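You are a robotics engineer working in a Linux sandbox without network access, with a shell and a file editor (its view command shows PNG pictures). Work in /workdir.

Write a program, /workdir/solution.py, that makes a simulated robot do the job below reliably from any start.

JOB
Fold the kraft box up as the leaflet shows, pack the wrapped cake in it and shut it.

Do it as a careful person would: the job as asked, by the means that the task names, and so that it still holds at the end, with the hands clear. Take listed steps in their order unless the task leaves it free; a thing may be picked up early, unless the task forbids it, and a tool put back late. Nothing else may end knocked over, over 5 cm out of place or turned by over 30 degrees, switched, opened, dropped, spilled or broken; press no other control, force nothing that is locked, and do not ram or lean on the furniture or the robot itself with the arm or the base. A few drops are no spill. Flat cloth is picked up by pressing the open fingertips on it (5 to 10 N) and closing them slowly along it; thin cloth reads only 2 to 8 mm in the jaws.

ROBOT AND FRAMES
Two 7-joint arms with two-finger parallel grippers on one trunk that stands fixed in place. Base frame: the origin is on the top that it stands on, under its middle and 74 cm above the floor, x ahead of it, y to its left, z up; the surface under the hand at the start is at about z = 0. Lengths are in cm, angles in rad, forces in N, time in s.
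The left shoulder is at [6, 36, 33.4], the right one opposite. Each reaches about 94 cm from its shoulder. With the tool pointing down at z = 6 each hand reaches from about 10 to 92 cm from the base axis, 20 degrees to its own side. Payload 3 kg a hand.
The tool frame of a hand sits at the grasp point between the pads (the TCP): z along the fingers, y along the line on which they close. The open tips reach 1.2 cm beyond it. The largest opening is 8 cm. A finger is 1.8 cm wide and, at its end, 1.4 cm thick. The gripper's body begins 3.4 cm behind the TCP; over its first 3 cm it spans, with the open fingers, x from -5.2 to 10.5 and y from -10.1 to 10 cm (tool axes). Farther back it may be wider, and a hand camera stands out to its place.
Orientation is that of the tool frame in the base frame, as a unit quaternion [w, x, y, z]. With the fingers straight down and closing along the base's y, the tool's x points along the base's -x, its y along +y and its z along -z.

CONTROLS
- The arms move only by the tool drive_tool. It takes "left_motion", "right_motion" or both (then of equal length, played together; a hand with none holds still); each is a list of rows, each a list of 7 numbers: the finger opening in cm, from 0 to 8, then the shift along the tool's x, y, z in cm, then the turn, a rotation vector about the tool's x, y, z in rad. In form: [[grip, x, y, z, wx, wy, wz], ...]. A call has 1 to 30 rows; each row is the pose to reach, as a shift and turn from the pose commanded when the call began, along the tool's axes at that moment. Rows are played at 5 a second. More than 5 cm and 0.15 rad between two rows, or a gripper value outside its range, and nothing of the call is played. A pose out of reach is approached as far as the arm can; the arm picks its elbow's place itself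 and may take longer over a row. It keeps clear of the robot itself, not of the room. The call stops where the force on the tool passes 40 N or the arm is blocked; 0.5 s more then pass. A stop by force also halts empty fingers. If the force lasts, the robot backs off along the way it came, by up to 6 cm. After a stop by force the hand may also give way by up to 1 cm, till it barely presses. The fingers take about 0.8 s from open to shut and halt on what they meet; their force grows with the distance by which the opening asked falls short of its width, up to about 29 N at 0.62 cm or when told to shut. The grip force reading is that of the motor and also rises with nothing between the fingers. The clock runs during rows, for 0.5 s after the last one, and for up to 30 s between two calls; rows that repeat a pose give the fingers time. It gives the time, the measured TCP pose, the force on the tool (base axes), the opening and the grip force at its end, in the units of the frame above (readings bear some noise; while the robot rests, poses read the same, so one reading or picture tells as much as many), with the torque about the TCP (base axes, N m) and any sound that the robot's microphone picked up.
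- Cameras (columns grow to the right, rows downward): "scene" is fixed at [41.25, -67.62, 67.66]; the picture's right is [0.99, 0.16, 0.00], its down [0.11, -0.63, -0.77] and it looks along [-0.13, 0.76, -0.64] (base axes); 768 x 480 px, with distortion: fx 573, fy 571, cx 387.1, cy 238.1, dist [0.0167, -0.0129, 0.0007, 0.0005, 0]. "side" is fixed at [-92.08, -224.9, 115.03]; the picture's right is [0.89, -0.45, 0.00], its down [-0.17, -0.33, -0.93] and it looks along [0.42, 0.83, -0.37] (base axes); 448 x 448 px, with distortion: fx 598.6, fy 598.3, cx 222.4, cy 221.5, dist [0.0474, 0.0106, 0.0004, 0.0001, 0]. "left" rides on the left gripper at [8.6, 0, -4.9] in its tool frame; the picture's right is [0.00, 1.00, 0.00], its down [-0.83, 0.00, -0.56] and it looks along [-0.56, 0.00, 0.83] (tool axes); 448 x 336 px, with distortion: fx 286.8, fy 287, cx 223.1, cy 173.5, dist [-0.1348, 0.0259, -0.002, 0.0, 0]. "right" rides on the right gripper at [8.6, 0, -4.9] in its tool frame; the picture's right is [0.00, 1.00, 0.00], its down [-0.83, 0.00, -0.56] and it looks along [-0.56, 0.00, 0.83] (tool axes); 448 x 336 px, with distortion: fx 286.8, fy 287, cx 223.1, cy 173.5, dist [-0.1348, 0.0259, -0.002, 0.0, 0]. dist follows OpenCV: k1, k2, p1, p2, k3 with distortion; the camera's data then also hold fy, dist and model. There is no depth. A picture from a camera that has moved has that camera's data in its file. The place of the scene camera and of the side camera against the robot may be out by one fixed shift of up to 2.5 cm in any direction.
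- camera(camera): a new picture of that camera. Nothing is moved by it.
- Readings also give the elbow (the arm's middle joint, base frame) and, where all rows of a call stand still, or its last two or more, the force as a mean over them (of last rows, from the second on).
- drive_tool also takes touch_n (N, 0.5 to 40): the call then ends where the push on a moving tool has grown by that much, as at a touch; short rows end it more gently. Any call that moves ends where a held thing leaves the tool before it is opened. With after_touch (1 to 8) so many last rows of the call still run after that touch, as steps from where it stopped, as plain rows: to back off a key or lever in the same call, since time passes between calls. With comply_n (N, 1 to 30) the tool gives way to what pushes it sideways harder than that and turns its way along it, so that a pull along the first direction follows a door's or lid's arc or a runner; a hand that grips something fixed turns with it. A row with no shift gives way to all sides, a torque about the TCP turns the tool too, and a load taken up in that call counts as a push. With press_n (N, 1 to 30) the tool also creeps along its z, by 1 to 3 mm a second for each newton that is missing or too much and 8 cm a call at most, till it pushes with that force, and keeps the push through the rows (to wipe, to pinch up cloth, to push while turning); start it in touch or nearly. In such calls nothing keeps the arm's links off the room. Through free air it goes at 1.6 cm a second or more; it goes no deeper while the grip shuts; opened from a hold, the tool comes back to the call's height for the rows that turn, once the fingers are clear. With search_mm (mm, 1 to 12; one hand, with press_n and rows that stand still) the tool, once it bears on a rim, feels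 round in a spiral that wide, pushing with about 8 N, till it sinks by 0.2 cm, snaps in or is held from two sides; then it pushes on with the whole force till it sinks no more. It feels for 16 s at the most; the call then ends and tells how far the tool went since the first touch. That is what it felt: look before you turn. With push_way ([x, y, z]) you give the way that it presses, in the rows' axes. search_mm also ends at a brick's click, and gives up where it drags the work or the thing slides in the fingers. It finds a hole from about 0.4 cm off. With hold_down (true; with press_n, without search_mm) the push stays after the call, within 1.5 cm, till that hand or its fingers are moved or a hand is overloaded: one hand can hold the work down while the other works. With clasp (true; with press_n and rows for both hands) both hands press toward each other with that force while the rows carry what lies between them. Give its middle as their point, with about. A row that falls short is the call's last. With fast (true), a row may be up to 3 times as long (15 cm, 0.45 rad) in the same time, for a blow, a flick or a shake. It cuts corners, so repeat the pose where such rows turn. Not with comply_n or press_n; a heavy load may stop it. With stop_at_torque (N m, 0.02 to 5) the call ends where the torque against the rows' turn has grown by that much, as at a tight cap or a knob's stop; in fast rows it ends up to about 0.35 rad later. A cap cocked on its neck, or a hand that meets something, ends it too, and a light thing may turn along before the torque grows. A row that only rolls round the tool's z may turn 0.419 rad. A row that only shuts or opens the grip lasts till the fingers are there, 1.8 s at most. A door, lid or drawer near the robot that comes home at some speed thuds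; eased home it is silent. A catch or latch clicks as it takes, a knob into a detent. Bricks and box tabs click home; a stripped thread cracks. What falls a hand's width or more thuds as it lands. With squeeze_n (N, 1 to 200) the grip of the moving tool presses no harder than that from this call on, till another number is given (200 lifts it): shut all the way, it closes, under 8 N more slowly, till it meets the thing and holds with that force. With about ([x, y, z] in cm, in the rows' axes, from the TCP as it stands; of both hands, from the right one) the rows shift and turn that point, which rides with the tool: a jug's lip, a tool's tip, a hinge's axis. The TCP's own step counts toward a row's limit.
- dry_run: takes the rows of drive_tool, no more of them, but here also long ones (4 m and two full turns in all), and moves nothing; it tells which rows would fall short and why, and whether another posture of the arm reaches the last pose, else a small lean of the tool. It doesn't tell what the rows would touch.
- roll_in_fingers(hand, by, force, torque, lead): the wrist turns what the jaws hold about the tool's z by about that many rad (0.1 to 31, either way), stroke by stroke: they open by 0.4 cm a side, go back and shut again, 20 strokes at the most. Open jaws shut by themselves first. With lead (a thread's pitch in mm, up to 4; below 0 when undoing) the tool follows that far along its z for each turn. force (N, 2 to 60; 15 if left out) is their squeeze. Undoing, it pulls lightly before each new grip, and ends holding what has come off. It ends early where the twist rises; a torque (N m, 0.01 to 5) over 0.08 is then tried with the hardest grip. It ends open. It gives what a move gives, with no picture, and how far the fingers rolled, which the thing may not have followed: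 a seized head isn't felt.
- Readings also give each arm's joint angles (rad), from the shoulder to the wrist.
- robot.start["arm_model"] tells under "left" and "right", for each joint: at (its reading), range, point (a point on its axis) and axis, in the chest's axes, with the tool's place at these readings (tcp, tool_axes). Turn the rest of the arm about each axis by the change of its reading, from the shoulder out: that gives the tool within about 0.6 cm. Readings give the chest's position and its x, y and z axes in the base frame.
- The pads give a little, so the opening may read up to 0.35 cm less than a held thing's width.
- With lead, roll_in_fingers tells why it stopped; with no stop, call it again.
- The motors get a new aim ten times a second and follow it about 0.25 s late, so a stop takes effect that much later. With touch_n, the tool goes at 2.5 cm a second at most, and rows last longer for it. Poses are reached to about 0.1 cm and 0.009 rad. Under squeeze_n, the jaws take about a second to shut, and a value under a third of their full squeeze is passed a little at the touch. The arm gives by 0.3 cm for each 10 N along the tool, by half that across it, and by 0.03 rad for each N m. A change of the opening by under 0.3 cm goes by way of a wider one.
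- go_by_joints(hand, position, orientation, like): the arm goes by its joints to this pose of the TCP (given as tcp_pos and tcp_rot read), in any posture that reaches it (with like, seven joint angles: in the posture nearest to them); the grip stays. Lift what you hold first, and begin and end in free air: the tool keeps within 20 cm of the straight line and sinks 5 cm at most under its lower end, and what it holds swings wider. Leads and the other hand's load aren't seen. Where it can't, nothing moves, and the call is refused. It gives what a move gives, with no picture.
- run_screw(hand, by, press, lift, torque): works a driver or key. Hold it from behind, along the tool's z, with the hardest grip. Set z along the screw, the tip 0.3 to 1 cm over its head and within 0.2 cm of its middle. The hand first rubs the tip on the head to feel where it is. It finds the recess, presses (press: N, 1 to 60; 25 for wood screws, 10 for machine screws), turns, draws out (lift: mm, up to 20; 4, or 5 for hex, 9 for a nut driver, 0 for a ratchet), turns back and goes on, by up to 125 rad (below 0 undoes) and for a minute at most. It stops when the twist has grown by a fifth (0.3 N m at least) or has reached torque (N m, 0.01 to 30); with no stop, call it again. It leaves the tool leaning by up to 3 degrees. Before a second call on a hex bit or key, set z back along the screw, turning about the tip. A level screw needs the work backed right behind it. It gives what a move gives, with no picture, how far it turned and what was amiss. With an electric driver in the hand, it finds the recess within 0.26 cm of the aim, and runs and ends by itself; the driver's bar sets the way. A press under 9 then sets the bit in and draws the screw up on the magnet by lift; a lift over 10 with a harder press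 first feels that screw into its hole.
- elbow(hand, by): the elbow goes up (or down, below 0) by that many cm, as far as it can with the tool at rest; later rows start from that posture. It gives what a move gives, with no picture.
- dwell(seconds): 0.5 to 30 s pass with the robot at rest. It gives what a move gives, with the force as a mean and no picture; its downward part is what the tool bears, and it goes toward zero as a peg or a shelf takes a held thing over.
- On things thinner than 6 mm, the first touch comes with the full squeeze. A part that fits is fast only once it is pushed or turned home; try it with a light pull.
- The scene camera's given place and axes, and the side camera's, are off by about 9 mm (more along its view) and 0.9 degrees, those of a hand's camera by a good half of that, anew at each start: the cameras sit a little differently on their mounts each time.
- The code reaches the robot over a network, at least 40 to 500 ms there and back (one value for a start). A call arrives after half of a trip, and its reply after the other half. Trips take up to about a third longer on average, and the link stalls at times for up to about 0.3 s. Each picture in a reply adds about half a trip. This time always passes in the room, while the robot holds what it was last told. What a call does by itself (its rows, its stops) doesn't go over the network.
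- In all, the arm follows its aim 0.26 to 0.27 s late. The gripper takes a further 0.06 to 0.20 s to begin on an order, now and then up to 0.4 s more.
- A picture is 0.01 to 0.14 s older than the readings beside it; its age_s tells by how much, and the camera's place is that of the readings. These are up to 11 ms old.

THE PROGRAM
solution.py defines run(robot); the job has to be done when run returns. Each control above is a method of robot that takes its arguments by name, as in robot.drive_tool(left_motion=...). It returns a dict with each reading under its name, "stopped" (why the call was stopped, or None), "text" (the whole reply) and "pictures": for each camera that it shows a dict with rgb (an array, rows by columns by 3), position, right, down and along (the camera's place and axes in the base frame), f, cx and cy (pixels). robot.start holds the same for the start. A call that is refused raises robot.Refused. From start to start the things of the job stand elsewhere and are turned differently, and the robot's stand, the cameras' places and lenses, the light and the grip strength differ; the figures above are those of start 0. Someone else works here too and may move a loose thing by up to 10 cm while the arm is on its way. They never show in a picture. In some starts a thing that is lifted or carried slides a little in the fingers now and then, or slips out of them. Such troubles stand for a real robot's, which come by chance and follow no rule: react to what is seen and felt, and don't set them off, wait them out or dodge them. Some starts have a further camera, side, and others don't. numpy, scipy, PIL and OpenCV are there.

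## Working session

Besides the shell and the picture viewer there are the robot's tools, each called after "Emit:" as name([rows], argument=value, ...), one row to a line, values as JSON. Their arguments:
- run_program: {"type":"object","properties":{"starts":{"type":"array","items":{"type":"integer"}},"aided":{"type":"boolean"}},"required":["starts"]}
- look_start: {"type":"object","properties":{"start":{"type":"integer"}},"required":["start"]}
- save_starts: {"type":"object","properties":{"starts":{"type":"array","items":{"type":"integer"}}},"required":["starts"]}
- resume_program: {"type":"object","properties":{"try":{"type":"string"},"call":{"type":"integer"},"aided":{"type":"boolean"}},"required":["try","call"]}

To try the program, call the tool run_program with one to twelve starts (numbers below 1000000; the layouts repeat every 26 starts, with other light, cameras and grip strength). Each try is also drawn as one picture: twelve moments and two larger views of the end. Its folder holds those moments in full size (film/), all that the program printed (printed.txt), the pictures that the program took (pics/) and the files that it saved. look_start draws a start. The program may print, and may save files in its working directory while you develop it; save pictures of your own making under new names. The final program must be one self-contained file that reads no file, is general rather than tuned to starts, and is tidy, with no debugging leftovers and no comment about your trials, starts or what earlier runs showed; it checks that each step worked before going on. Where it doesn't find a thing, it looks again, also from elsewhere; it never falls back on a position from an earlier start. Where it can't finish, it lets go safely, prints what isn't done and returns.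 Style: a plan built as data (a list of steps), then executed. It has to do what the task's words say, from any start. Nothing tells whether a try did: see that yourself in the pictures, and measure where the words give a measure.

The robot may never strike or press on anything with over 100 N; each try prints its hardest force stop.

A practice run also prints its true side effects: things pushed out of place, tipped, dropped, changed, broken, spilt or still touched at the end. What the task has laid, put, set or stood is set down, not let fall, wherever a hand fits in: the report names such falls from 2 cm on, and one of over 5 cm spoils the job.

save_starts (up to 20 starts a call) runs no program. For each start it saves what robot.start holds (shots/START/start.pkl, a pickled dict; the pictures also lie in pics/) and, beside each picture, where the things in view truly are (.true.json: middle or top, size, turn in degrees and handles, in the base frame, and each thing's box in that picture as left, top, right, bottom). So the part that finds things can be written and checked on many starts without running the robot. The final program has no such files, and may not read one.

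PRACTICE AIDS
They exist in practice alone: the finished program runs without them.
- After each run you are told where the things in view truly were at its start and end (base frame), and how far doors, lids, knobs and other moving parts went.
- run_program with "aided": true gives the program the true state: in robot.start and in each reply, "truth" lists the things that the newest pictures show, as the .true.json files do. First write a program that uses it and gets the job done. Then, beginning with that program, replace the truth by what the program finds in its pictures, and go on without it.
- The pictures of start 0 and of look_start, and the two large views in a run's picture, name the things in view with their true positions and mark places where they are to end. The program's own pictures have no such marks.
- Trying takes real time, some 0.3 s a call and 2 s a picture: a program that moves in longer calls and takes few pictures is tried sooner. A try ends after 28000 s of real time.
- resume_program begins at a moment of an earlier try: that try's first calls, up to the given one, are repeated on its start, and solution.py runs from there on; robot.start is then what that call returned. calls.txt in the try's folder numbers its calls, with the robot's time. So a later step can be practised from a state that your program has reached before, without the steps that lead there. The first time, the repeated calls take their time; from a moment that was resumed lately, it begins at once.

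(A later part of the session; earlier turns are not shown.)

```bash
cd /workdir && cat src/f_see.py; cat src/e_rig.py
```

```text
# ---------------------------------------------------------------- where to look from

LENS_AT, LENS = vec(8.6, 0, -4.9), np.c_[vec(0, 1, 0), vec(-0.829, 0, -0.559), vec(-0.559, 0, 0.829)]
BODY = np.array(
    [(x, 0, z, 5.6) for x in (0, -7) for z in (3, 8)] + [(-0.4 * (z - 8), 0, z, 3.2) for z in range(12, 90, 4)]
    + [(x, 36 * s, z, 9.8) for s in BOTH for x in (-1, 6) for z in (3, 9)]
    + [(6, 36 * s, z, 8.5) for s in BOTH for z in (17, 25, 33)])


def hidden(eye, points, spheres):
    """Which points lie behind any of the spheres (x, y, z, radius) as seen from the eye."""
    rays, centres = points - eye, spheres[:, :3] - eye
    nearest = unit(rays) @ centres.T
    along = np.clip(nearest, 0, norm(rays, axis=-1, keepdims=True))
    return (dot(centres, centres).T - 2 * along * nearest + along ** 2 < spheres[:, 3] ** 2).any(-1)


def blockers(arms, hand):
    """The spheres of the robot that may come into the view of a hand's camera."""
    spheres = [np.c_[S, RADII][len(HAND) + 2 if name == hand else 0:] for name, S in arms.items()]
    return np.concatenate([BODY, *spheres])


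def finger_spheres(p, R, opening):
    joints = np.array([(0, s * (opening / 2 + y), z) for s in BOTH for y, z in ((0.7, 0.4), (0.9, -0.7), (1.4, -1.9), (1.9, -3.2))])
    return np.c_[p + joints @ R.T, np.full(len(joints), 1.35)]


def viewpoints(target, distances):
    """Tool poses that aim a hand's camera at a target from above."""
    for yaw, tilt, distance in product(range(0, 360, 20), (-20, 0, 17, 32), distances):
        R = yawed(rad(yaw)) @ tool(-UP, EU) @ turn(rad(tilt) * EV)
        yield target - R @ (LENS_AT + distance * LENS @ vec(0, -0.1, 1)), R


def in_sight(p, R, points, spheres):
    """Which points a hand's camera sees from a tool pose."""
    eye = p + R @ LENS_AT
    x, y, z = ((points - eye) @ R @ LENS).T
    return (abs(x) < 0.8 * z) & (y > -0.6 * z) & (y < 0.35 * z) & ~hidden(eye, points, spheres)


# ---------------------------------------------------------------- finding things in pictures

CANVAS = 500, 380
MIDDLE = (vec(*CANVAS) - 1) / 2
CARD_WARMTH = 0.19, 0.235


class Camera:
    """What is learnt about a hand's camera: how it sits on its mount, and how warm the table looks to it."""

    def __init__(self):
        self.mount, self.table = np.zeros(6), (0, 0)

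    def learn_table(self, views, points):
        """Take the table's colour from points of which most lie on bare table."""
        red = [view.at(np.where(view.burnt < 0.9, view.warmth[0], np.nan), points) for view in views]
        green = [view.at(view.warmth[1], points) for view in views]
        self.table = np.nanpercentile(red, 35), np.nanpercentile(green, 10)


class View:
    """A picture without distortion, as warmth, which shadows hardly change; the robot is blanked out.

    Warmth is red against green; where red is overexposed, green against blue stands in."""

    def __init__(self, camera, picture, spheres, edges=None):
        """edges: the table's along x; beyond them there may be things that look like card."""
        self.camera, self.f, self.eye = camera, picture['f'], vec(*picture['position'])
        self.axes = np.array([picture[name] for name in ('right', 'down', 'along')], float).T
        lens = np.array([[self.f, 0, picture['cx']], [0, picture['fy'], picture['cy']], [0, 0, 1]])
        ideal = np.array([[self.f, 0, MIDDLE[0]], [0, self.f, MIDDLE[1]], [0, 0, 1]])
        maps = cv2.initUndistortRectifyMap(lens, vec(*picture['dist']), None, ideal, CANVAS, cv2.CV_32FC1)
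        rgb = cv2.GaussianBlur(np.asarray(picture['rgb'], np.float32), (0, 0), 0.7)
        rgb = cv2.remap(rgb, *maps, cv2.INTER_LINEAR, borderValue=(np.nan,) * 3)
        pixels = np.stack(np.meshgrid(*(np.arange(1.5, n, 4) for n in CANVAS)), -1)
        rays = np.dstack([(pixels - MIDDLE) / self.f, np.ones(pixels.shape[:2])]) @ self.axes.T
        ground = self.eye + rays * self.eye[2] / np.maximum(-rays[..., 2:], 0.1)
        covered = hidden(self.eye, ground.reshape(-1, 3), spheres).reshape(pixels.shape[:2])
        rgb[covered.repeat(4, 0).repeat(4, 1)] = np.nan
        self.on_table = (np.digitize(ground[..., 0], edges) == 1).repeat(4, 0).repeat(4, 1) if edges else True
        self.warmth = -np.diff(np.log(rgb.transpose(2, 0, 1) + 6), axis=0)
        self.burnt = np.clip((rgb[..., 0] - 240) / 10, 0, 1)

    def shade(self, level=0.0, gain=1.0, limit=np.inf):
        """Warmth above a level, on a scale with the table at 0, card at 1, the cake near 3 and the tray near -4."""
        red, green = ((self.warmth[i] - self.camera.table[i]) / CARD_WARMTH[i] for i in (0, 1))
        return np.clip(gain * (red + self.burnt * np.maximum(green - red, 0) - level), -limit, limit)

    def pixels(self, points):
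        mount = self.camera.mount
        X = (points - self.eye - self.axes @ mount[:3]) @ (self.axes @ turn(mount[3:]))
        return self.f * X[..., :2] / np.maximum(X[..., 2:], 0.5) + MIDDLE

    def at(self, image, points):
        return sample(image, self.pixels(points), 0)


def sample(image, pixels, order=1):
    return ndimage.map_coordinates(image, [pixels[..., 1], pixels[..., 0]], order=order, cval=np.nan)


def filled(outlines):
    mask = np.zeros(CANVAS[::-1], np.float32)
    for outline in outlines:
        cv2.fillPoly(mask, [np.int32(np.clip(outline, -2e4, 2e4) * 8)], 1, shift=3)
    return mask


def search(views, pattern, centre, spans, steps):
    """The place near centre at which a pattern (points, weights, level, gain) scores best, and that score per sighting."""
    points, weights, level, gain = pattern
    images, steps = [view.shade(level, gain, 1) for view in views], vec(*steps)
    ticks = [np.arange(-(span // step), span // step + 1) * step for span, step in zip(spans, steps)]
    places = centre + np.stack(np.meshgrid(*ticks), -1).reshape(-1, 3)
    for level in range(1, 6):
        P = placed(places, points)
        scores = sum(np.nan_to_num(view.at(values, P)) @ weights for view, values in zip(views, images))
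        best = places[np.argsort(-scores)[:240 // level ** 2]]
        places = (best[:, None] + np.array(list(product((-1, 0, 1), repeat=3))) * steps / 2 ** level).reshape(-1, 3)
    centre = best[0]
    seen = sum(np.isfinite(view.at(values, placed(centre, points))) @ abs(weights) for view, values in zip(views, images))
    return centre, scores.max() / (seen + 0.2 * abs(weights).sum())


def edge_weights(polygons):
    """A matrix that turns the corners of polygons into points along their edges, and where each polygon's points end."""
    blocks = []
    for corners in polygons:
        own = np.eye(len(corners))
        counts = np.ceil(norm(np.roll(corners, -1, 0) - corners, axis=1) / 0.7).astype(int)
        blocks.append(np.concatenate([np.linspace(a, b, n, endpoint=False) for a, b, n in zip(own, np.roll(own, -1, 0), counts)]))
    return block_diag(*blocks), np.cumsum([len(block) for block in blocks])[:-1]


def outline_errors(view, image, pixels, ends, reach):
    """The points on a shape's outline, their outward normals, and how far out the picture's edge lies (nan: none found)."""
    outlines = np.split(pixels, ends)
    normals = unit(np.concatenate([np.roll(o, -1, 0) - o for o in outlines])) @ [[0, 1], [-1, 0]]
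    mask = filled(outlines)
    side = sample(mask, pixels - 2.5 * normals, 0) - sample(mask, pixels + 2.5 * normals, 0)
    chosen = np.flatnonzero((abs(side) > 0.5) & np.isfinite(sample(image, pixels)))
    normals = normals[chosen] * side[chosen, None]
    profile = sample(image, pixels[chosen, None] + np.arange(-reach - 3.5, reach + 4)[:, None] * normals[:, None])
    drops = profile[:, :-1] - profile[:, 1:]
    windows = np.nan_to_num(np.lib.stride_tricks.sliding_window_view(drops, 7, 1), nan=-9)
    offsets = np.arange(-reach, reach + 1)
    heights = windows @ vec(0.4, 0.8, 1, 1, 1, 0.8, 0.4)
    best = (np.minimum(heights, 0.9) * (1 - 0.5 * abs(offsets) / reach) + 0.1 * windows[..., 3]).argmax(1)
    rows = np.arange(len(chosen))
    mass = np.maximum(windows[rows, best], 0) ** 2
    errors = offsets[best] + mass @ np.arange(-3, 4) / (mass.sum(1) + 1e-9)
    return chosen, normals, np.where(heights[rows, best] > 0.3, errors, np.nan)


def fit(views, shape, guess, doubt, level=0, sign=1, reaches=(24, 16, 10, 7, 5, 4, 4)):
    """Fit the outline of the polygons shape(x) to the edges of something warm (or cold, by sign).

    Gives x, how uncertain it is, and the share of the outline in view that lies on such an edge."""
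    weights, ends = edge_weights(shape(guess))
    images = [view.shade(level, sign, 1.3) for view in views]

    def project(x):
        points = weights @ np.concatenate(shape(x))
        return [view.pixels(points) for view in views]

    x = guess
    for reach in reaches:
        nudged = [project(x + 0.01 * step) for step in np.diag(doubt)]
        slopes, errors = [], []
        for k, pixels in enumerate(project(x)):
            chosen, normals, found = outline_errors(views[k], images[k], pixels, ends, reach)
            slopes.append(np.array([((moved[k] - pixels)[chosen] * normals).sum(1) for moved in nudged]).T / 0.01)
            errors.append(found)
        slopes, errors = np.concatenate(slopes), np.concatenate(errors)
        J, e, step = slopes[np.isfinite(errors)], errors[np.isfinite(errors)], np.zeros(len(x))
        for _ in range(5):
            trust = 0.1 / (1 + ((e - J @ step) / (0.3 * reach)) ** 2) ** 2 / max(1, reach / 7) ** 2
            spread = np.linalg.inv(J.T @ (trust[:, None] * J) + np.eye(len(x)))
            step = spread @ (J.T @ (trust * e) + (guess - x) / doubt)
        x = x + doubt * step
    shape(x)
    return x, doubt * np.sqrt(np.diag(spread)), (abs(e - J @ step) < 2.5).sum() / (len(errors) + 5)


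def block(size, place):
    """The faces of a block at place (x, y, yaw, height of its underside)."""
    low, high = (np.c_[rect(-size[0] / 2, size[0] / 2, -size[1] / 2, size[1] / 2), np.full(4, place[3] + z)] for z in (0, size[2]))
    return [placed(place[:3], face) for face in (high, *(np.array([low[i - 1], low[i], high[i], high[i - 1]]) for i in range(4)))]


def pattern(inside, outside, level, gain):
    """Points that should lie above a level of warmth, and points that should not."""
    return np.array([*inside, *outside]), np.r_[np.ones(len(inside)), np.full(len(outside), -len(inside) / max(len(outside), 1))], level, gain


def ring(u, v, z):
    return np.pad(around(rect(-u, u, -v, v), 3), ((0, 0), (0, 1)), constant_values=z)


def on_leaflet(us, heights):
    return [(u, 13.9 * h - LEAFLET[1] / 2, h * LEAFLET[2]) for u in us for h in heights]


def card_pattern(angles):
    points = np.concatenate([c.mean(0) + k * (around(c, 2) - c.mean(0)) for c in folded(angles).values() for k in (0.85, 0.4)])
    return pattern(points[np.unique(np.round(points / 3.5), axis=0, return_index=True)[1]], [], 0.62, 5)


TRAY_PATTERN = pattern(ring(5.6, 8.6, 0.9), ring(8, 11, 0), -1.5, -1)
CAKE_PATTERN = pattern([(u, v, 4.8) for u in (-1.8, 0, 1.8) for v in (-5.3, -3.3, 3.3, 5.3)],
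                       [*ring(4.5, 8, 4), *((u, v, 4.8) for u in (-1.8, 0, 1.8) for v in (-1, 1))], 1.5, 1)
LEAFLET_PATTERN = pattern(
    on_leaflet((-15, -12, -1.5, 1.5, 12, 15), (0.13, 0.23, 0.42, 0.5, 0.73, 0.77)),
    on_leaflet((-20, -6.8, 6.8, 20), (0.18, 0.46, 0.8)) + on_leaflet((-13.5, 0, 13.5), (0.02, 0.32, 0.62, 0.94)), 0.45, 2)


def fit_box(views, place, angles, doubt=(1.5, 1.5, 0.07)):
    """Fit the box's place and creases; the score grows with the card that the outline covers and the edges that agree."""
    names = list(PANELS)[1:]
    loose = [10 if name in angles and name[0] not in ('outer', 'top', 'inner') else 2 for name in names]

    def shape(x):
        return [placed(x[:3], corners) for corners in folded(dict(zip(names, x[3:]))).values()]

    x, spread, agreement = fit(views, shape, np.r_[place, [angles.get(name, 0) for name in names]], np.r_[doubt, loose])
    covered = sum(np.nansum(np.minimum(view.shade(0.62, 5, 1), view.on_table)
                            * filled([view.pixels(around(c, 1)) for c in shape(x)])) for view in views)
    return dict(score=covered / 1e4 + agreement, agreement=agreement, place=x[:3], spread=spread[:3] @ [1, 1, 12],
                angles=dict(zip(names, x[3:])))


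def calibrate(views, cameras, place):
    """Fit the flat blank's place together with the cameras' seats on their mounts."""
    def shape(x):
        for camera, mount in zip(cameras, x[3:].reshape(-1, 6)):
            camera.mount = mount
        return [placed(x[:3], corners) for corners in folded({}).values()]

    seats = np.tile(np.repeat([0.4, 0.007], 3), len(cameras))
    x, _, agreement = fit(views, shape, np.r_[place, 0 * seats], np.r_[2, 2, 0.1, seats])
    return x[:3], agreement


def find_tray(views, centre, spans, least):
    """The tray's place, or None if it is not in view."""
    place, sure = search(views, TRAY_PATTERN, centre, (*spans, np.pi / 2), (2.5, 2.5, rad(18)))
    DEBUG.log('    tray %.2f' % sure, (place * [1, 1, 57.3]).round(1))
    if sure > least:
        return fit(views, partial(block, TRAY), np.r_[place, 0], vec(1.5, 1.5, 0.15, 0.1), 0, -1)[0][:3]


def fit_cake(views, place, floor):
    """How well the brown top of the cake, on both sides of its label, fits near a place; and where."""
    def shape(x):
        return [placed(x[:3], np.c_[rect(-2.68, 2.68, s * 1.92, s * 6.15), np.full(4, x[3])]) for s in BOTH]

    x, _, agreement = fit(views, shape, np.r_[place, floor + CAKE[2]], vec(1.5, 1.5, 0.15, 0.1), 1.5)
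    return agreement, x[:3]


def map_room(views, card):
    """The room as the pictures show it, or None where a thing is missing; card: points of the blank."""
    leaflet, sure = search(views, LEAFLET_PATTERN, vec(10, 0, 0), (60, 48, np.pi), (3, 3, rad(10)))
    tray = find_tray(views, vec(15, 0, 0), (33, 84), 0.45)
    DEBUG.log('   map_room leaflet %.2f' % sure)
    if sure < 0.25 or tray is None:
        return None
    xs, ys, behind = np.arange(-60, 81.0), np.arange(-110, 111.0), np.sign(leaflet[0])
    ground = np.dstack([*np.meshgrid(xs, ys, indexing='ij'), np.zeros((len(xs), len(ys)))])
    shades = np.array([view.at(view.shade(), ground) for view in views])
    plain = np.where(abs(shades - 0.2) < 0.55, shades, np.nan)
    rise = np.convolve(median(plain[:, :, 45:-45].swapaxes(0, 1)), behind * vec(-1, -1, -1, 0, 1, 1, 1), 'same')
    front = xs[np.argmax(np.where((behind * xs < -2) & (behind * xs > -45), rise, -9))]
    back = behind * (behind * placed(leaflet, ring(*LEAFLET[:2] / 2, 0))[:, 0]).max()
    strip = (xs > min(front, back) + 2) & (xs < max(front, back))
    wall = median(shades[:, strip].transpose(2, 0, 1)) < -0.25
    left, right = (min(abs(ys[wall & (s * ys > 60)]), default=110) - 2 for s in BOTH)
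    things = {'leaflet': (leaflet, LEAFLET), 'tray': (tray, TRAY), 'cake': (tray, CAKE + TRAY_FLOOR * UP)}
    odd = strip[:, None] & (abs(ys) < np.where(ys > 0, left, right)) & (np.fmin.reduce(shades) > 0.6) & (cKDTree(card).query(ground)[0] > 5)
    odd &= (block_gap(ground, tray, TRAY) > 2) & (block_gap(ground, leaflet, LEAFLET) > 4)
    odd = ndimage.binary_dilation(ndimage.binary_opening(odd, iterations=2), np.ones((5, 5)))
    for k, (rows, columns) in enumerate(ndimage.find_objects(ndimage.label(odd)[0])):
        x, y = xs[rows], ys[columns]
        things[k] = vec(x.mean(), y.mean(), 0), vec(len(x) - 2, len(y) - 2, 2.5)
    low, high = sorted([back, -85 * behind])
    return Room((low, -right), (high, left), sorted([front, back]), things)


def median(rows):
    """The median of what is known in each row; 0 where nothing is."""
    return np.array([np.median(known) if len(known := row[np.isfinite(row)]) else 0 for row in rows])


# ---------------------------------------------------------------- driving the robot

class Rig:
    """The robot's controls, with absolute waypoints in the base frame."""

    def __init__(self, robot):
        self.robot, self.last, self.clicks = robot, robot.start, 0
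        self.aim = {hand: self.measured(hand) for hand in SIDE}

    def call(self, control, **arguments):
        try:
            reply = getattr(self.robot, control)(**arguments)
        except self.robot.Refused as refusal:
            DEBUG.log('   refused', control, str(refusal)[:200])
            raise Refused(str(refusal)) from None
        if 'left_tcp_pos' in reply:
            self.last = reply
        self.clicks += str(reply.get('heard', '')).count('click')
        DEBUG.reply(reply)
        return reply

    def reading(self, hand, name):
        return np.array(self.last[f'{hand}_{name}'], float)

    def measured(self, hand):
        R = Rotation.from_quat(np.roll(self.reading(hand, 'tcp_rot'), -1)).as_matrix()
        return self.reading(hand, 'tcp_pos'), R, float(np.clip(self.reading(hand, 'gripper_width'), 0, 8))

    def spheres(self, hand):
        return forward(hand, self.reading(hand, 'joint angles')[None])[2][0]

    def resync(self, hand):
        """Count further moves from where the hand really is."""
        self.aim[hand] = *self.measured(hand)[:2], self.aim[hand][2]

    def play(self, paths, step=4.0, **options):
        """Move hands through waypoints; tells whether they came to the end."""
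        rows, at = {hand: [] for hand in paths}, {hand: self.aim[hand] for hand in paths}
        for ways in zip(*paths.values()):
            count = max(strides(at[hand], way, step) for hand, way in zip(paths, ways))
            for hand, way in zip(paths, ways):
                rows[hand] += between(at[hand], way, count)
                at[hand] = way
        done = 0
        while done < len(rows[hand]):
            motions, part = {}, {hand: rows[hand][done:done + 30] for hand in paths}
            for hand in paths:
                p0, R0, _ = self.aim[hand]
                motions[hand + '_motion'] = [np.r_[np.clip(g, 0, 8), R0.T @ (p - p0), rotvec(R0.T @ R)].tolist()
                                             for p, R, g in part[hand]]
            reply = self.call('drive_tool', **motions, **options)
            self.aim.update({hand: part[hand][-1] for hand in paths})
            DEBUG.motion(self, motions, options)
            miss = max(norm(self.measured(hand)[0] - self.aim[hand][0]) for hand in paths)
            if not reply['stopped'] and ('out of reach' not in reply['text'] or miss < 0.3):
                done += 30
                continue
            for hand in paths:
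                self.resync(hand)
            slipped = re.search(r'row (\d+).*left the tool', reply['stopped'] or '')
            if not slipped:
                return False
            rest = {hand: rows[hand][done + int(slipped[1]) - 1:] for hand in paths}
            return self.play(rest, step, **options)
        return True

    def go(self, paths, **options):
        if not self.play(paths, **options):
            raise Failed('a hand was stopped on its way')

    def settle(self, hand, way):
        """Reach a waypoint in free air as exactly as the readings allow."""
        for _ in range(3):
            self.resync(hand)
            self.go({hand: [way, way]})
            miss = abs(self.measured(hand)[0] - way[0])
            if miss.max() < 0.05 and miss[2] < 0.025:
                break
        self.resync(hand)

    def jump(self, hand, q):
        """Go to a posture by the joints."""
        p, R, _ = forward(hand, q[None])
        reply = self.call('go_by_joints', hand=hand, position=p[0].tolist(), like=q.tolist(),
                          orientation=np.roll(Rotation.from_matrix(R[0]).as_quat(), 1).tolist())
        self.resync(hand)
        if reply['stopped']:
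            raise Failed('an arm was stopped on its way')

    def mend_posture(self, hand):
        """Bring the elbow back to where the plans take it to be, in steps that leave the tool in its place."""
        p, R, _ = self.aim[hand]
        (goal, spare, spheres), q = posture(hand, p, R), self.reading(hand, 'joint angles')
        bow = norm(forward(hand, np.array([q + goal]) / 2)[0] - p)
        if spare > 0 and bow < 5 and norm(spheres - self.spheres(hand), axis=1).max() > 2:
            DEBUG.log('   mend %.1f bow %.1f' % (norm(spheres - self.spheres(hand), axis=1).max(), bow), (goal - q).round(2))
            with suppress(Refused):
                for stop in follow(hand, np.linspace(q, goal, 2 + int(np.sqrt(bow / 0.35)))[1:], p, R):
                    self.jump(hand, stop)
```

```bash
cd /workdir && cat src/x_dev.py lg.sh sm.py q41.py q42.py q43.py; ls runs | tail -20
```

```text
import builtins, pickle
SHORT={'front wall':'F','back wall':'B','left front ear':'lfe','right front ear':'rfe','left back ear':'lbe','right back ear':'rbe','left outer wall':'lo','left wall top':'lt','left inner wall':'li','right outer wall':'ro','right wall top':'rt','right inner wall':'ri','lid':'L','left lid wing':'lw','right lid wing':'rw','tuck flap':'T'}
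class Stop(Exception): pass
class Debug:
    def __init__(s): s.cheat=False; s.fails=0; s.patience=7; s.f=None; s.T={}; s.fresh={}; s.n=0; s.pics=True; s.M=[]; s.CK={}; s.step=0; s.Q=[]; s.V=[]; s.tag=''
    def log(s,*a):
        if s.f is None: s.f=open('log.txt','w')
        builtins.print(*a,file=s.f,flush=True)
    def reply(s,r,count=1):
        s.n+=count
        if 'left_tcp_pos' in r: s.Q=s.Q[-1:]+[{h:list(r[h+'_joint angles']) for h in SIDE}]
        tr=r.get('truth') or []
        s.fresh={x['name']:x for x in (tr['things'] if isinstance(tr,dict) else tr)}; s.T.update(s.fresh)
        for l in r.get('text','').split('\n'):
            if l and 'as much as was asked' not in l and not l.startswith(('left_','right_','chest','time_s','right joints','left joints','truth','picture','stops so','hardest press','taken')): s.log('   !!',l[:200])
    def motion(s,rig,m,o):
        if rig.last['stopped'] and 'touch' not in rig.last['stopped'] or 'out of reach' in rig.last['text']: s.log('   ??',s.gaps(s.Q[-1]))
        s.M.append((s.n,s.Q,m,o)); pickle.dump(s.M,open('motions.pkl','wb'))
    def mark(s,job,mid=None):
        d={k:v for k,v in job.__dict__.items() if k not in('rig','room','cameras')}
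        s.CK[s.n]=pickle.dumps((d,{h:c.__dict__ for h,c in job.cameras.items()},job.rig.clicks,job.rig.aim,job.room.__dict__,s.step,mid)); pickle.dump(s.CK,open('ck.pkl','wb'))
    def gaps(s,q):
        A={h:forward(h,np.array(q[h])[None])[2][0] for h in SIDE}
        d=norm(A['left'][:,None]-A['right'],axis=-1)-RADII[:,None]-RADII; i,j=np.unravel_index(d.argmin(),d.shape); out='arms %.1f %d/%d'%(d.min(),i,j)
        for h in SIDE:
            g=(body_gap(A[h],SIDE[h])-RADII)[:-2]; out+=' | %s body %.1f #%d at %s q %s'%(h[0],g.min(),g.argmin(),A[h][g.argmin()].round(),np.round(q[h],2))
        return out
    def truth_angles(s): return {NAME[SHORT[n[10:]]]:x['now'] for n,x in s.fresh.items() if n[10:] in SHORT}
    def err(s,p):
        if 'kraft box' not in s.fresh: return None
        t=true_place(s.T); return np.r_[(yawed(t[2]).T@(p-t))[:2],np.degrees(wrap(p[2]-t[2]))].round(2)
    def fits(s,job,fits,best):
        s.log('    fits',s.tag,*['%s%.2f/%.2f'%('*'*(f is best),f['score'],f['agreement']) for f in fits],'sd %.2f'%best['spread'],'err',s.err(best['place']),
              ' '.join('%s%+.0f'%(KEY[n],best['angles'][n]-a) for n,a in s.truth_angles().items() if abs(best['angles'][n]-a)>6))
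    def judge(s,job,tag,found):
        if tag=='calib': s.log('    calib %.2f'%found['agreement'],s.err(job.place))
        if s.cheat and 'kraft box' in s.fresh:
            job.place=true_place(s.T)
            for n,a in s.truth_angles().items():
                if n in job.state and (n in('front','back','lid','tuck') and not job.held or n[0] in('front ear','back ear') and job.state[n]<65): job.state[n]=round(a)
    def room(s,job):
        r=job.room; s.log('room',r.low.round(),r.high.round(),np.round(r.edges),{k:(p*[1,1,57.3]).round(1).tolist() for k,(p,_) in r.things.items()})
    def cake(s,p,q):
        t=s.fresh.get('wrapped cake'); s.log('    cake %.2f'%q,t and np.r_[p[:2]-t['centre'][:2],(np.degrees(p[2])-t['yaw']+90)%180-90].round(2))
    until=None
    def check(s,build):
        if build.__name__==s.until: s.log('REACHED'); raise Stop()
    def failed(s,job,t):
        s.log('FAILED',t); s.fails+=1
        if s.fails>s.patience: raise Stop()
    def view(s,job,hand,picture,tag=None):
        s.V.append(dict(n=s.n,step=s.step,tag=tag or s.tag,hand=hand,pic={k:(cv2.imencode('.png',v)[1] if k=='rgb' else v) for k,v in picture.items()},last={k:v for k,v in job.rig.last.items() if k.startswith(('left_','right_'))},fresh=dict(s.fresh),T=dict(s.T),place=job.place,state=dict(job.state),held=job.held,angles=job.angles(),cams={h:dict(c.__dict__) for h,c in job.cameras.items()}))
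        with open('views.pkl','ab') as f: pickle.dump(s.V.pop(),f)
    def angles(s): return ' '.join('%s=%.0f'%(SHORT[n[10:]],x['now']) for n,x in sorted(s.fresh.items()) if n[10:] in SHORT and abs(x['now'])>0.7)
    def state(s,job,tag,h=None):
        h=h or (job.held[0] if job.held else 'left'); Z=yawed(job.place[2]).T; g=job.rig; e=s.err(job.place)
        b=s.fresh.get('kraft box')
        s.log('%3d %-6s'%(s.n,tag),h[0],(Z@(g.measured(h)[0]-job.place*[1,1,0])).round(1),'F',(Z@g.reading(h,'contact_force')).round(0),'g=%.2f'%g.measured(h)[2],'|',s.angles(),('box %s t%s'%(e.round(1),b.get('tilt')) if b else ''),'t=%.0f'%g.last['time_s'],'q3',*['%.2f'%g.reading(k,'joint angles')[2] for k in SIDE],'gap %.1f'%arm_gap(*[posture(k,*g.measured(k)[:2])[2] for k in SIDE]),'real %.1f'%arm_gap(*[g.spheres(k) for k in SIDE]),'dev',*['%.1f'%norm(g.spheres(k)-posture(k,*g.measured(k)[:2])[2],axis=1).max() for k in SIDE])
    def look(s,job,h=None):
        if s.pics:
            for c in ([h] if h else ['scene']): job.rig.call('camera',camera=c)
            if not h: s.log('  ALL',' '.join('%s=%.0f'%(SHORT[n[10:]],x['now']) for n,x in sorted(s.T.items()) if n[10:] in SHORT and abs(x['now'])>0.7))
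DEBUG=Debug()
def true_place(T):
    t=T['kraft box']; c=vec(*t['centre'][:2],0); yaw=rad(t['yaw']); best=0
    for n,at in (('lid',None),('tuck flap',None),('back wall',(0,HALF_V)),('front wall',(0,-HALF_V))):
        x=T.get('kraft box '+n)
        if x and at is None and abs(x['pivot'][2]-0.1)<0.06 and n in [k[10:] for k in DEBUG.fresh]:
            d=vec(*x['pivot'])-c
            if norm(d)>best: best=norm(d); y2=np.arctan2(d[1],d[0])-np.pi/2
    if best and abs(wrap(y2-yaw))<0.02: yaw=y2
    return c+yaw*UP
NAME={'F':'front','B':'back','L':'lid','T':'tuck',**{a+b:(n,s) for a,s in (('l',-1),('r',1)) for b,n in (('fe','front ear'),('be','back ear'),('w','wing'),('o','outer'),('t','top'),('i','inner'))}}
KEY={v:k for k,v in NAME.items()}
#!/bin/bash
# lg.sh run:start range
sed -n "$2p" runs/${1/:/_start}/log.txt | grep -v "   travel " | sed 's/np.float64//g; s/np.int64//g; s/  */ /g; s/\([0-9]\)\.\([] ]\)/\1\2/g; s/ t=[0-9]*//; s/ t0 / /; s/hand out of reach, approached as far as the arm can//' | python3 -c "
import sys,re
last={}
for l in sys.stdin:
    l=l.rstrip()
    if '|' in l and ' q3 ' in l:
        a,b=l.split('|',1); bx=b[b.index('box'):] if 'box' in b else b[b.index('q3'):]
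        d=dict(re.findall(r'(\w+)=(-?\d+)',b)); ch=' '.join(k+'='+v for k,v in d.items() if abs(int(v)-int(last.get(k,0)))>2)
        for k,v in d.items():
            if abs(int(v)-int(last.get(k,0)))>2: last[k]=v
        l=a+'| '+ch+' '+(bx if '$3' else re.sub(' ?q3.*','',bx))
    print(l[:230])
"
import sys,glob,re,os
# sm.py [run] : failures per start, with the lines before
n=sys.argv[1] if sys.argv[1:] else sorted(os.listdir('runs'))[-1][:3]; ctx=int(sys.argv[2]) if sys.argv[2:] else 1
for d in sorted(glob.glob('runs/%s_*'%n)):
    L=[re.sub(r' q3 .*| +(?= )|np.float64|np.int64','',l.rstrip()) for l in open(d+'/log.txt')]; step=''; print('##',d[9:],len(L),'lines')
    for i,l in enumerate(L):
        if l.startswith('CK'): step=l
        if l.startswith(('FAILED','GAVE','CRASH','DONE','EXCUSED')):
            print(' ',i+1,step,'>',l[:150])
            if l.startswith('CRASH'): print('     ',*L[-5:-1],sep='\n      ')
            elif l.startswith(('FAILED','GAVE UP ')) and l!='GAVE UP':
                for k in L[max(0,i-ctx):i]:
                    if not k.startswith('FAILED'): print('       ',k[:190])
        elif '!!' in l and re.search('leant|struck|knock|thud|touch(ed|es)|moved by|Someone',l): print(' ',i+1,step,l[:150])
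from vb import *
# q41 run n0 n1 : show views with fit of the true angles and shade
r=sys.argv[1]; V=[v for v in views('runs/%s/views.pkl'%r.replace(':','_start')) if int(sys.argv[2])<=v['n']<=int(sys.argv[3])]
ims=[]
for v in V[:3]:
    cams={h:Camera() for h in SIDE}
    for h in SIDE: cams[h].__dict__.update(v['cams'][h])
    w=mkview(v,cams); t=tplace(v); ang={**v['angles'],**DEBUG.truth_angles()}
    ims.append(np.hstack([draw(w,[placed(t,c) for c in folded(ang).values()]),cv2.cvtColor(np.uint8(np.nan_to_num(np.clip(w.shade()*100+80,0,255))),cv2.COLOR_GRAY2RGB)]))
    print(v['n'],v['tag'],{k:round(a) for k,a in ang.items() if abs(a)>2})
cv2.imwrite('/tmp/a.png',np.vstack(ims)[...,::-1])
from vb import *
import pickle
DEBUG.log=lambda *a:None
def fit_box2(views, place, angles, doubt=(1.5, 1.5, 0.07)):
    names = list(PANELS)[1:]
    loose = [10 if name in angles and name[0] not in ('outer', 'top', 'inner') else 2 for name in names]
    def shape(x):
        return [placed(x[:3], corners) for corners in folded(dict(zip(names, x[3:]))).values()]
    x, spread, agreement = fit(views, shape, np.r_[place, [angles.get(name, 0) for name in names]], np.r_[doubt, loose])
    covered = sum(np.nansum(view.weigh(view.shade(0.62, 5, 1)) * filled([view.pixels(around(c, 1)) for c in shape(x)])) for view in views)
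    return dict(score=covered / 1e4 + agreement, agreement=agreement, place=x[:3], spread=spread[:3] @ [1, 1, 12], angles=dict(zip(names, x[3:])))
for d in sorted(glob.glob('runs/070_*')):
    L=open(d+'/log.txt').read()
    if ', True) spare' not in L: continue
    edge=float(re.search(r'\] \[ *(\S+) +(\S+?)\.?\] \{',L)[2])
    V=[v for v in views(d+'/views.pkl') if v['tag']=='find' and 'kraft box' in v['fresh']]
    sel=[]
    for v in V:
        t=tplace(v); a=DEBUG.truth_angles()
        if placed(t,vec(0,-11,0)[None])[0,0]>edge and a.get('back',0)<5 and not v['held']: sel.append((v,t,a))
    flat=[s for s in sel if s[2].get('front',0)<10][-1:]; up=[s for s in sel if s[2].get('front',0)>30][:2]
    for v,t,a in flat+up:
        cams={h:Camera() for h in SIDE}
        for h in SIDE: cams[h].__dict__.update(v['cams'][h])
        out=[]
        for mode in (0,1,2):
            w=mkview(v,cams)
            pix=np.stack(np.meshgrid(*(np.arange(n) for n in CANVAS)),-1); rays=np.dstack([(pix-MIDDLE)/w.f,np.ones(pix.shape[:2])])@w.axes.T
            off=(w.eye+rays*w.eye[2]/np.maximum(-rays[...,2:],0.1))[...,0]>edge-0.5
            w.weigh=(lambda s:s) if mode==0 else (lambda s:np.where(off,np.minimum(s,0),s))
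            if mode==2: w.warmth[:,off]=np.nan
            base={k:x for k,x in a.items() if k!='front' and abs(x)>20}
            fs=[fit_box2([w],t+vec(.2,-.2,.005),{**base,**o}) for o in ({'front':59},{},{'front':22})]
            out.append(' '.join('%+.2f/%.2f/%2.0f'%(f['score']-fs[0]['score'],f['agreement'],f['angles']['front']) for f in fs)+' e%.1f'%apart(fs[0 if a.get('front',0)>30 else 1]['place'],t))
        print(d[-3:],v['n'],'%2.0f'%a.get('front',0),' | '.join(out),flush=True)
from vb import *
import pickle
def load(run,n):
    C=pickle.load(open(glob.glob('runs/%s*/ck.pkl'%run.replace(':','_start'))[0],'rb')); return C,pickle.loads(C[n])
def mkjob(run,n,last=None):
    C,(d,cams,clicks,aim,room,step,mid)=load(run,n)
    job=Job.__new__(Job); job.__dict__.update(d); job.room=Room(); room.pop('parked'); job.room.__dict__.update(room)
    rig=Rig.__new__(Rig); rig.aim=aim; job.rig=rig
    V=[v for v in views(glob.glob('runs/%s*/views.pkl'%run.replace(':','_start'))[0]) if v['n']<=n]; rig.last=dict(V[-1]['last'])
    for h in SIDE:
        if norm(rig.reading(h,'tcp_pos')-aim[h][0])>0.5: rig.last[h+'_joint angles']=posture(h,*aim[h][:2])[0]
    return job,mid,C
if __name__=='__main__':
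    C,_=load('070:89',589); print([ (k,pickle.loads(C[k])[-1]) for k in C if k>566])
    job,mid,C=mkjob('070:89',589); print(job.place*D,job.state,job.room.things)
    j=shut_lid(job.state,-1); way=job.world(j['moves'][0][1]['work'][0]); hand='left'
    goal,spare,S=posture(hand,*way[:2]); gaps=partial(job.gaps,hand,job.card())
    print(way[0],way[1][:,2],goal,spare,gaps(goal[None]),job.rig.reading(hand,'joint angles'),gaps(job.rig.reading(hand,'joint angles')[None]))
    ds=doorstep(hand,goal,gaps); print(ds,forward(hand,ds[None])[0],gaps(ds[None]))
    for e in (goal,ds):
        ends=np.array([job.rig.reading(hand,'joint angles'),e]); print(gaps(np.linspace(*ends,12)).round(1))
        try: print(clear_way(hand,ends,gaps,job.random))
        except Blocked: print('blocked')
070_start90
070_start92
070_start94
070_start95
071_start15
071_start22
071_start5
071_start8
072_start104
072_start106
072_start108
072_start111
072_start114
072_start115
072_start120
072_start126
072_start78
072_start80
072_start85
072_start94
```

```bash
cd /workdir && grep -n "^CK\|FAILED" runs/072_start111/log.txt | sed -E 's/\{.*//' | head -40; grep -n "^CK\|FAILED" runs/072_start115/log.txt | sed -E 's/\{.*//' | head -40
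```

```text
27:CK 57 lift_flap 
59:CK 102 lift_flap 
100:CK 165 raise_walls 
133:CK 202 turn_ear 
156:CK 223 turn_ear 
186:CK 262 turn_ear 
225:CK 308 turn_ear 
259:FAILED the ear is not between the fingers
268:CK 365 roll_side 
328:CK 442 roll_side 
373:FAILED the side wall is not between the fingers
382:CK 514 roll_side 
416:FAILED the side wall is not between the fingers
423:CK 570 roll_side 
462:FAILED the side wall is not between the fingers
471:CK 636 roll_side 
508:FAILED the side wall is not between the fingers
513:CK 693 roll_side 
548:FAILED the side wall is not between the fingers
553:CK 744 roll_side 
594:FAILED the side wall is not between the fingers
599:CK 812 roll_side 
626:FAILED the side wall is not between the fingers
27:CK 59 lift_flap 
59:CK 102 lift_flap 
109:CK 180 raise_walls 
143:CK 214 turn_ear 
170:CK 241 turn_ear 
193:CK 262 turn_ear 
222:CK 297 turn_ear 
263:FAILED there is no clear way for an arm
272:CK 336 roll_side 
321:CK 386 roll_side 
390:CK 464 lower_cake 
429:CK 510 fold_wing 
462:CK 560 fold_wing 
500:CK 619 shut_lid 
```

```bash
cd /workdir && ./lg.sh 072:111 225,268; echo; ./lg.sh 072:115 222,272
```

```text
CK 308 turn_ear {'front': 87, 'tuck': 56, ('front ear', 1): -1, ('front ear', -1): 81, 'back': 65, 'lid': -79, ('back ear', -1): 81, ('back ear', 1): 81}
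== right ((1, 25, -1), 'front', 1, -1) spare 1.6 [(('left', ('tuck', -1, 25, 1)), array([ 22., -13., 321])), (('left', ('tuck', 1, 25, -1)), array([ 22., -9., 361]))]
 tray 0.57 [18.9 17.8 9.4]
 cake 0.90 [-0.48 -0.18 -0.57]
 mend 26.6 bow 4.4 [ 0.57 0.84 -0.47 0.11 0.01 0.72 0.45]
317 slid l [-4.3 20.7 12.6] F [1 1 0] g=0.14 | B=74 F=86 lbe=74 lfe=81 lw=-4 L=-70 rbe=72 T=64 box [0.1 1.3 0.3]
 fits find 4.16/0.78 *4.16/0.78 sd 0.32 err [-0.05 0.09 -0.1 ] rbe+9
 fits glance *4.92/0.78 sd 0.56 err [-0.03 0.03 -0.43] rbe+9
329 take1 l [ 4.3 24.8 6.9] F [-1 -0 0] g=0.21 | B=59 L=-74 T=79 box [-0 -0.9 -0.4] t3
332 take3 l [ 4.3 20.6 12.6] F [-1 0 0] g=0.15 | B=77 T=65 box [-0 0.8 -0.4]
333 slid l [ 4.4 20.7 12.5] F [ 0 -1 1] g=0.15 |  box [-0.1 1 0.3]
333 slid l [ 4.4 20.7 12.5] F [ 0 -1 1] g=0.15 |  box [-0.1 1 0.3]
 fits find *5.51/0.87 sd 0.17 err [-0.04 -0.1 0.22]
 room here 0.9
== right ((1, 25, -1), 'front', 1, -1) spare 1.3 [(('left', ('tuck', 1, 25, -1)), array([ 22., -11., 371]))]
337 slid l [ 4.3 20.7 12.5] F [ 1 -0 0] g=0.15 |  box [-0.1 0.9 0.2]
337 slid l [ 4.3 20.7 12.5] F [ 1 -0 0] g=0.15 |  box [-0.1 0.9 0.2]
 fits find *4.63/0.90 sd 0.21 err [-0.06 -0.11 0.31] rfe+45
 room here 1.2
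340 go l [ 4.4 20.3 12.5] F [0 0 0] g=0.15 | rfe=-47 box [0 1.3 0.3]
 fits glance *2.92/0.55 sd 0.73 err [ 0.21 0.47 -1.11] L-8 rfe+50 lbe+7
 fits find *5.59/0.90 sd 0.18 err [-0.12 -0.1 0.27]
348 enter r [12.5 -6.6 13.4] F [ 1 -0 0] g=7.07 |  box [-0.1 -0.1 0.3]
349 feel r [12.5 -6.4 5.6] F [ 0 -1 0] g=5.00 | B=90 F=65 L=-87 box [-0 -1.8 0.3]
FAILED the ear is not between the fingers
 fits find *5.16/0.87 5.15/0.89 5.16/0.90 sd 0.24 err [-0.09 -0.03 -0.08] rfe+55
 fits find 8.03/0.90 *8.05/0.92 8.04/0.90 sd 0.15 err [-0.12 -0.01 -0.13] rfe+85
 fits find 8.11/0.87 8.16/0.90 *8.18/0.90 sd 0.13 err [-0.15 0.01 -0.15] rfe+126
CK 365 roll_side {'front': 73, 'tuck': 56, ('front ear', 1): 81, ('front ear', -1): 81, 'back': 66, 'lid': -79, ('back ear', -1): 81, ('back ear', 1): 81}

CK 297 turn_ear {'front': 90, 'tuck': 56, ('front ear', 1): -10, ('front ear', -1): 81, 'back': 66, 'lid': -78, ('back ear', 1): 81, ('back ear', -1): 81}
== left ((1, 25, 1), 'front', 1, 1) spare 1.6 [(('right', ('tuck', 1, 25, 1)), array([ 20., -6., 316]))]
 tray 0.80 [13.6 18.9 55.5]
 cake 0.91 [-0.03 -0.05 0.24]
 mend 3.8 bow 0.4 [ 0.31 -0.04 -0.32 -0 0.14 0.04 -0.1 ]
306 slid r [ 4.3 20.7 12.5] F [ 0 -1 -1] g=0.18 | B=72 F=86 lbe=76 lfe=81 lw=-10 L=-68 rbe=78 rw=-8 T=64 box [0.2 1.6 0.4]
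306 slid r [ 4.3 20.7 12.5] F [ 0 -1 -1] g=0.18 |  box [0.2 1.6 0.4]
 fits find *2.60/0.82 sd 0.40 err [-0.13 0.13 0.61] L-14 rw+8 lw+10 B+7
 room here 0.3
== left ((1, 25, 1), 'front', 1, 1) spare 1.5 [(('right', ('tuck', 1, 25, 1)), array([ 20., -7., 317]))]
310 slid r [ 4.3 20.6 12.6] F [ 0 -1 -0] g=0.18 |  box [ 0.1 1.7 -0.4]
310 slid r [ 4.3 20.6 12.6] F [ 0 -1 -0] g=0.18 |  box [ 0.1 1.7 -0.4]
 fits find *2.52/0.82 sd 0.39 err [-0.06 0.18 0 ] L-14 rw+8 lw+10 B+7
 room here 0.4
== left ((1, 25, 1), 'front', 1, 1) spare 1.4 [(('right', ('tuck', 1, 25, 1)), array([ 19., -6., 317]))]
314 slid r [ 4.3 20.7 12.5] F [ 0 -0 -0] g=0.18 |  box [0.1 1.6 0 ]
314 slid r [ 4.3 20.7 12.5] F [ 0 -0 -0] g=0.18 |  box [0.1 1.6 0 ]
 fits find *2.60/0.84 sd 0.39 err [-0.07 0.12 0.04] L-14 rw+8 lw+10 B+7
 room here 0.3
== left ((1, 25, 1), 'front', 1, 1) spare 1.6 [(('right', ('tuck', 1, 25, 1)), array([ 20., -7., 317]))]
318 slid r [ 4.4 20.7 12.6] F [-1 0 -0] g=0.18 |  box [0.1 1.5 0 ]
318 slid r [ 4.4 20.7 12.6] F [-1 0 -0] g=0.18 |  box [0.1 1.5 0 ]
 fits find *2.55/0.83 sd 0.39 err [-0.1 0.12 -0 ] L-14 rw+8 lw+10 B+7
 room here 0.4
== left ((1, 25, 1), 'front', 1, 1) spare 1.4 [(('right', ('tuck', 1, 25, 1)), array([ 19., -6., 317]))]
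322 slid r [ 4.3 20.6 12.6] F [-0 0 -0] g=0.18 |  box [ 0.2 1.6 -0 ]
322 slid r [ 4.3 20.6 12.6] F [-0 0 -0] g=0.18 |  box [ 0.2 1.6 -0 ]
 fits find *2.63/0.84 sd 0.39 err [-0.04 0.12 0.06] L-14 rw+8 lw+10 B+7
 room here 0.3
325 go r [ 4.6 20.4 12.7] F [ 1 -1 0] g=0.18 |  box [-0 1.8 0.1]
FAILED there is no clear way for an arm
 fits find 3.00/0.83 2.97/0.85 *3.01/0.86 sd 0.33 err [-0.11 0.18 0.09] lw+10 rw+8 rfe+129
 fits find 5.37/0.83 5.37/0.86 *5.39/0.85 sd 0.17 err [-0.02 0.08 0.07] rw+7 lw+10 rfe+127
 fits find 6.56/0.81 6.60/0.85 *6.60/0.85 sd 0.17 err [ 0.05 -0.05 0.2 ] lw+10 rw+7 rfe+128
CK 336 roll_side {'front': 85, 'tuck': 53, ('front ear', 1): 81, ('front ear', -1): 81, 'back': 62, 'lid': -78, ('back ear', 1): 81, ('back ear', -1): 81}
```

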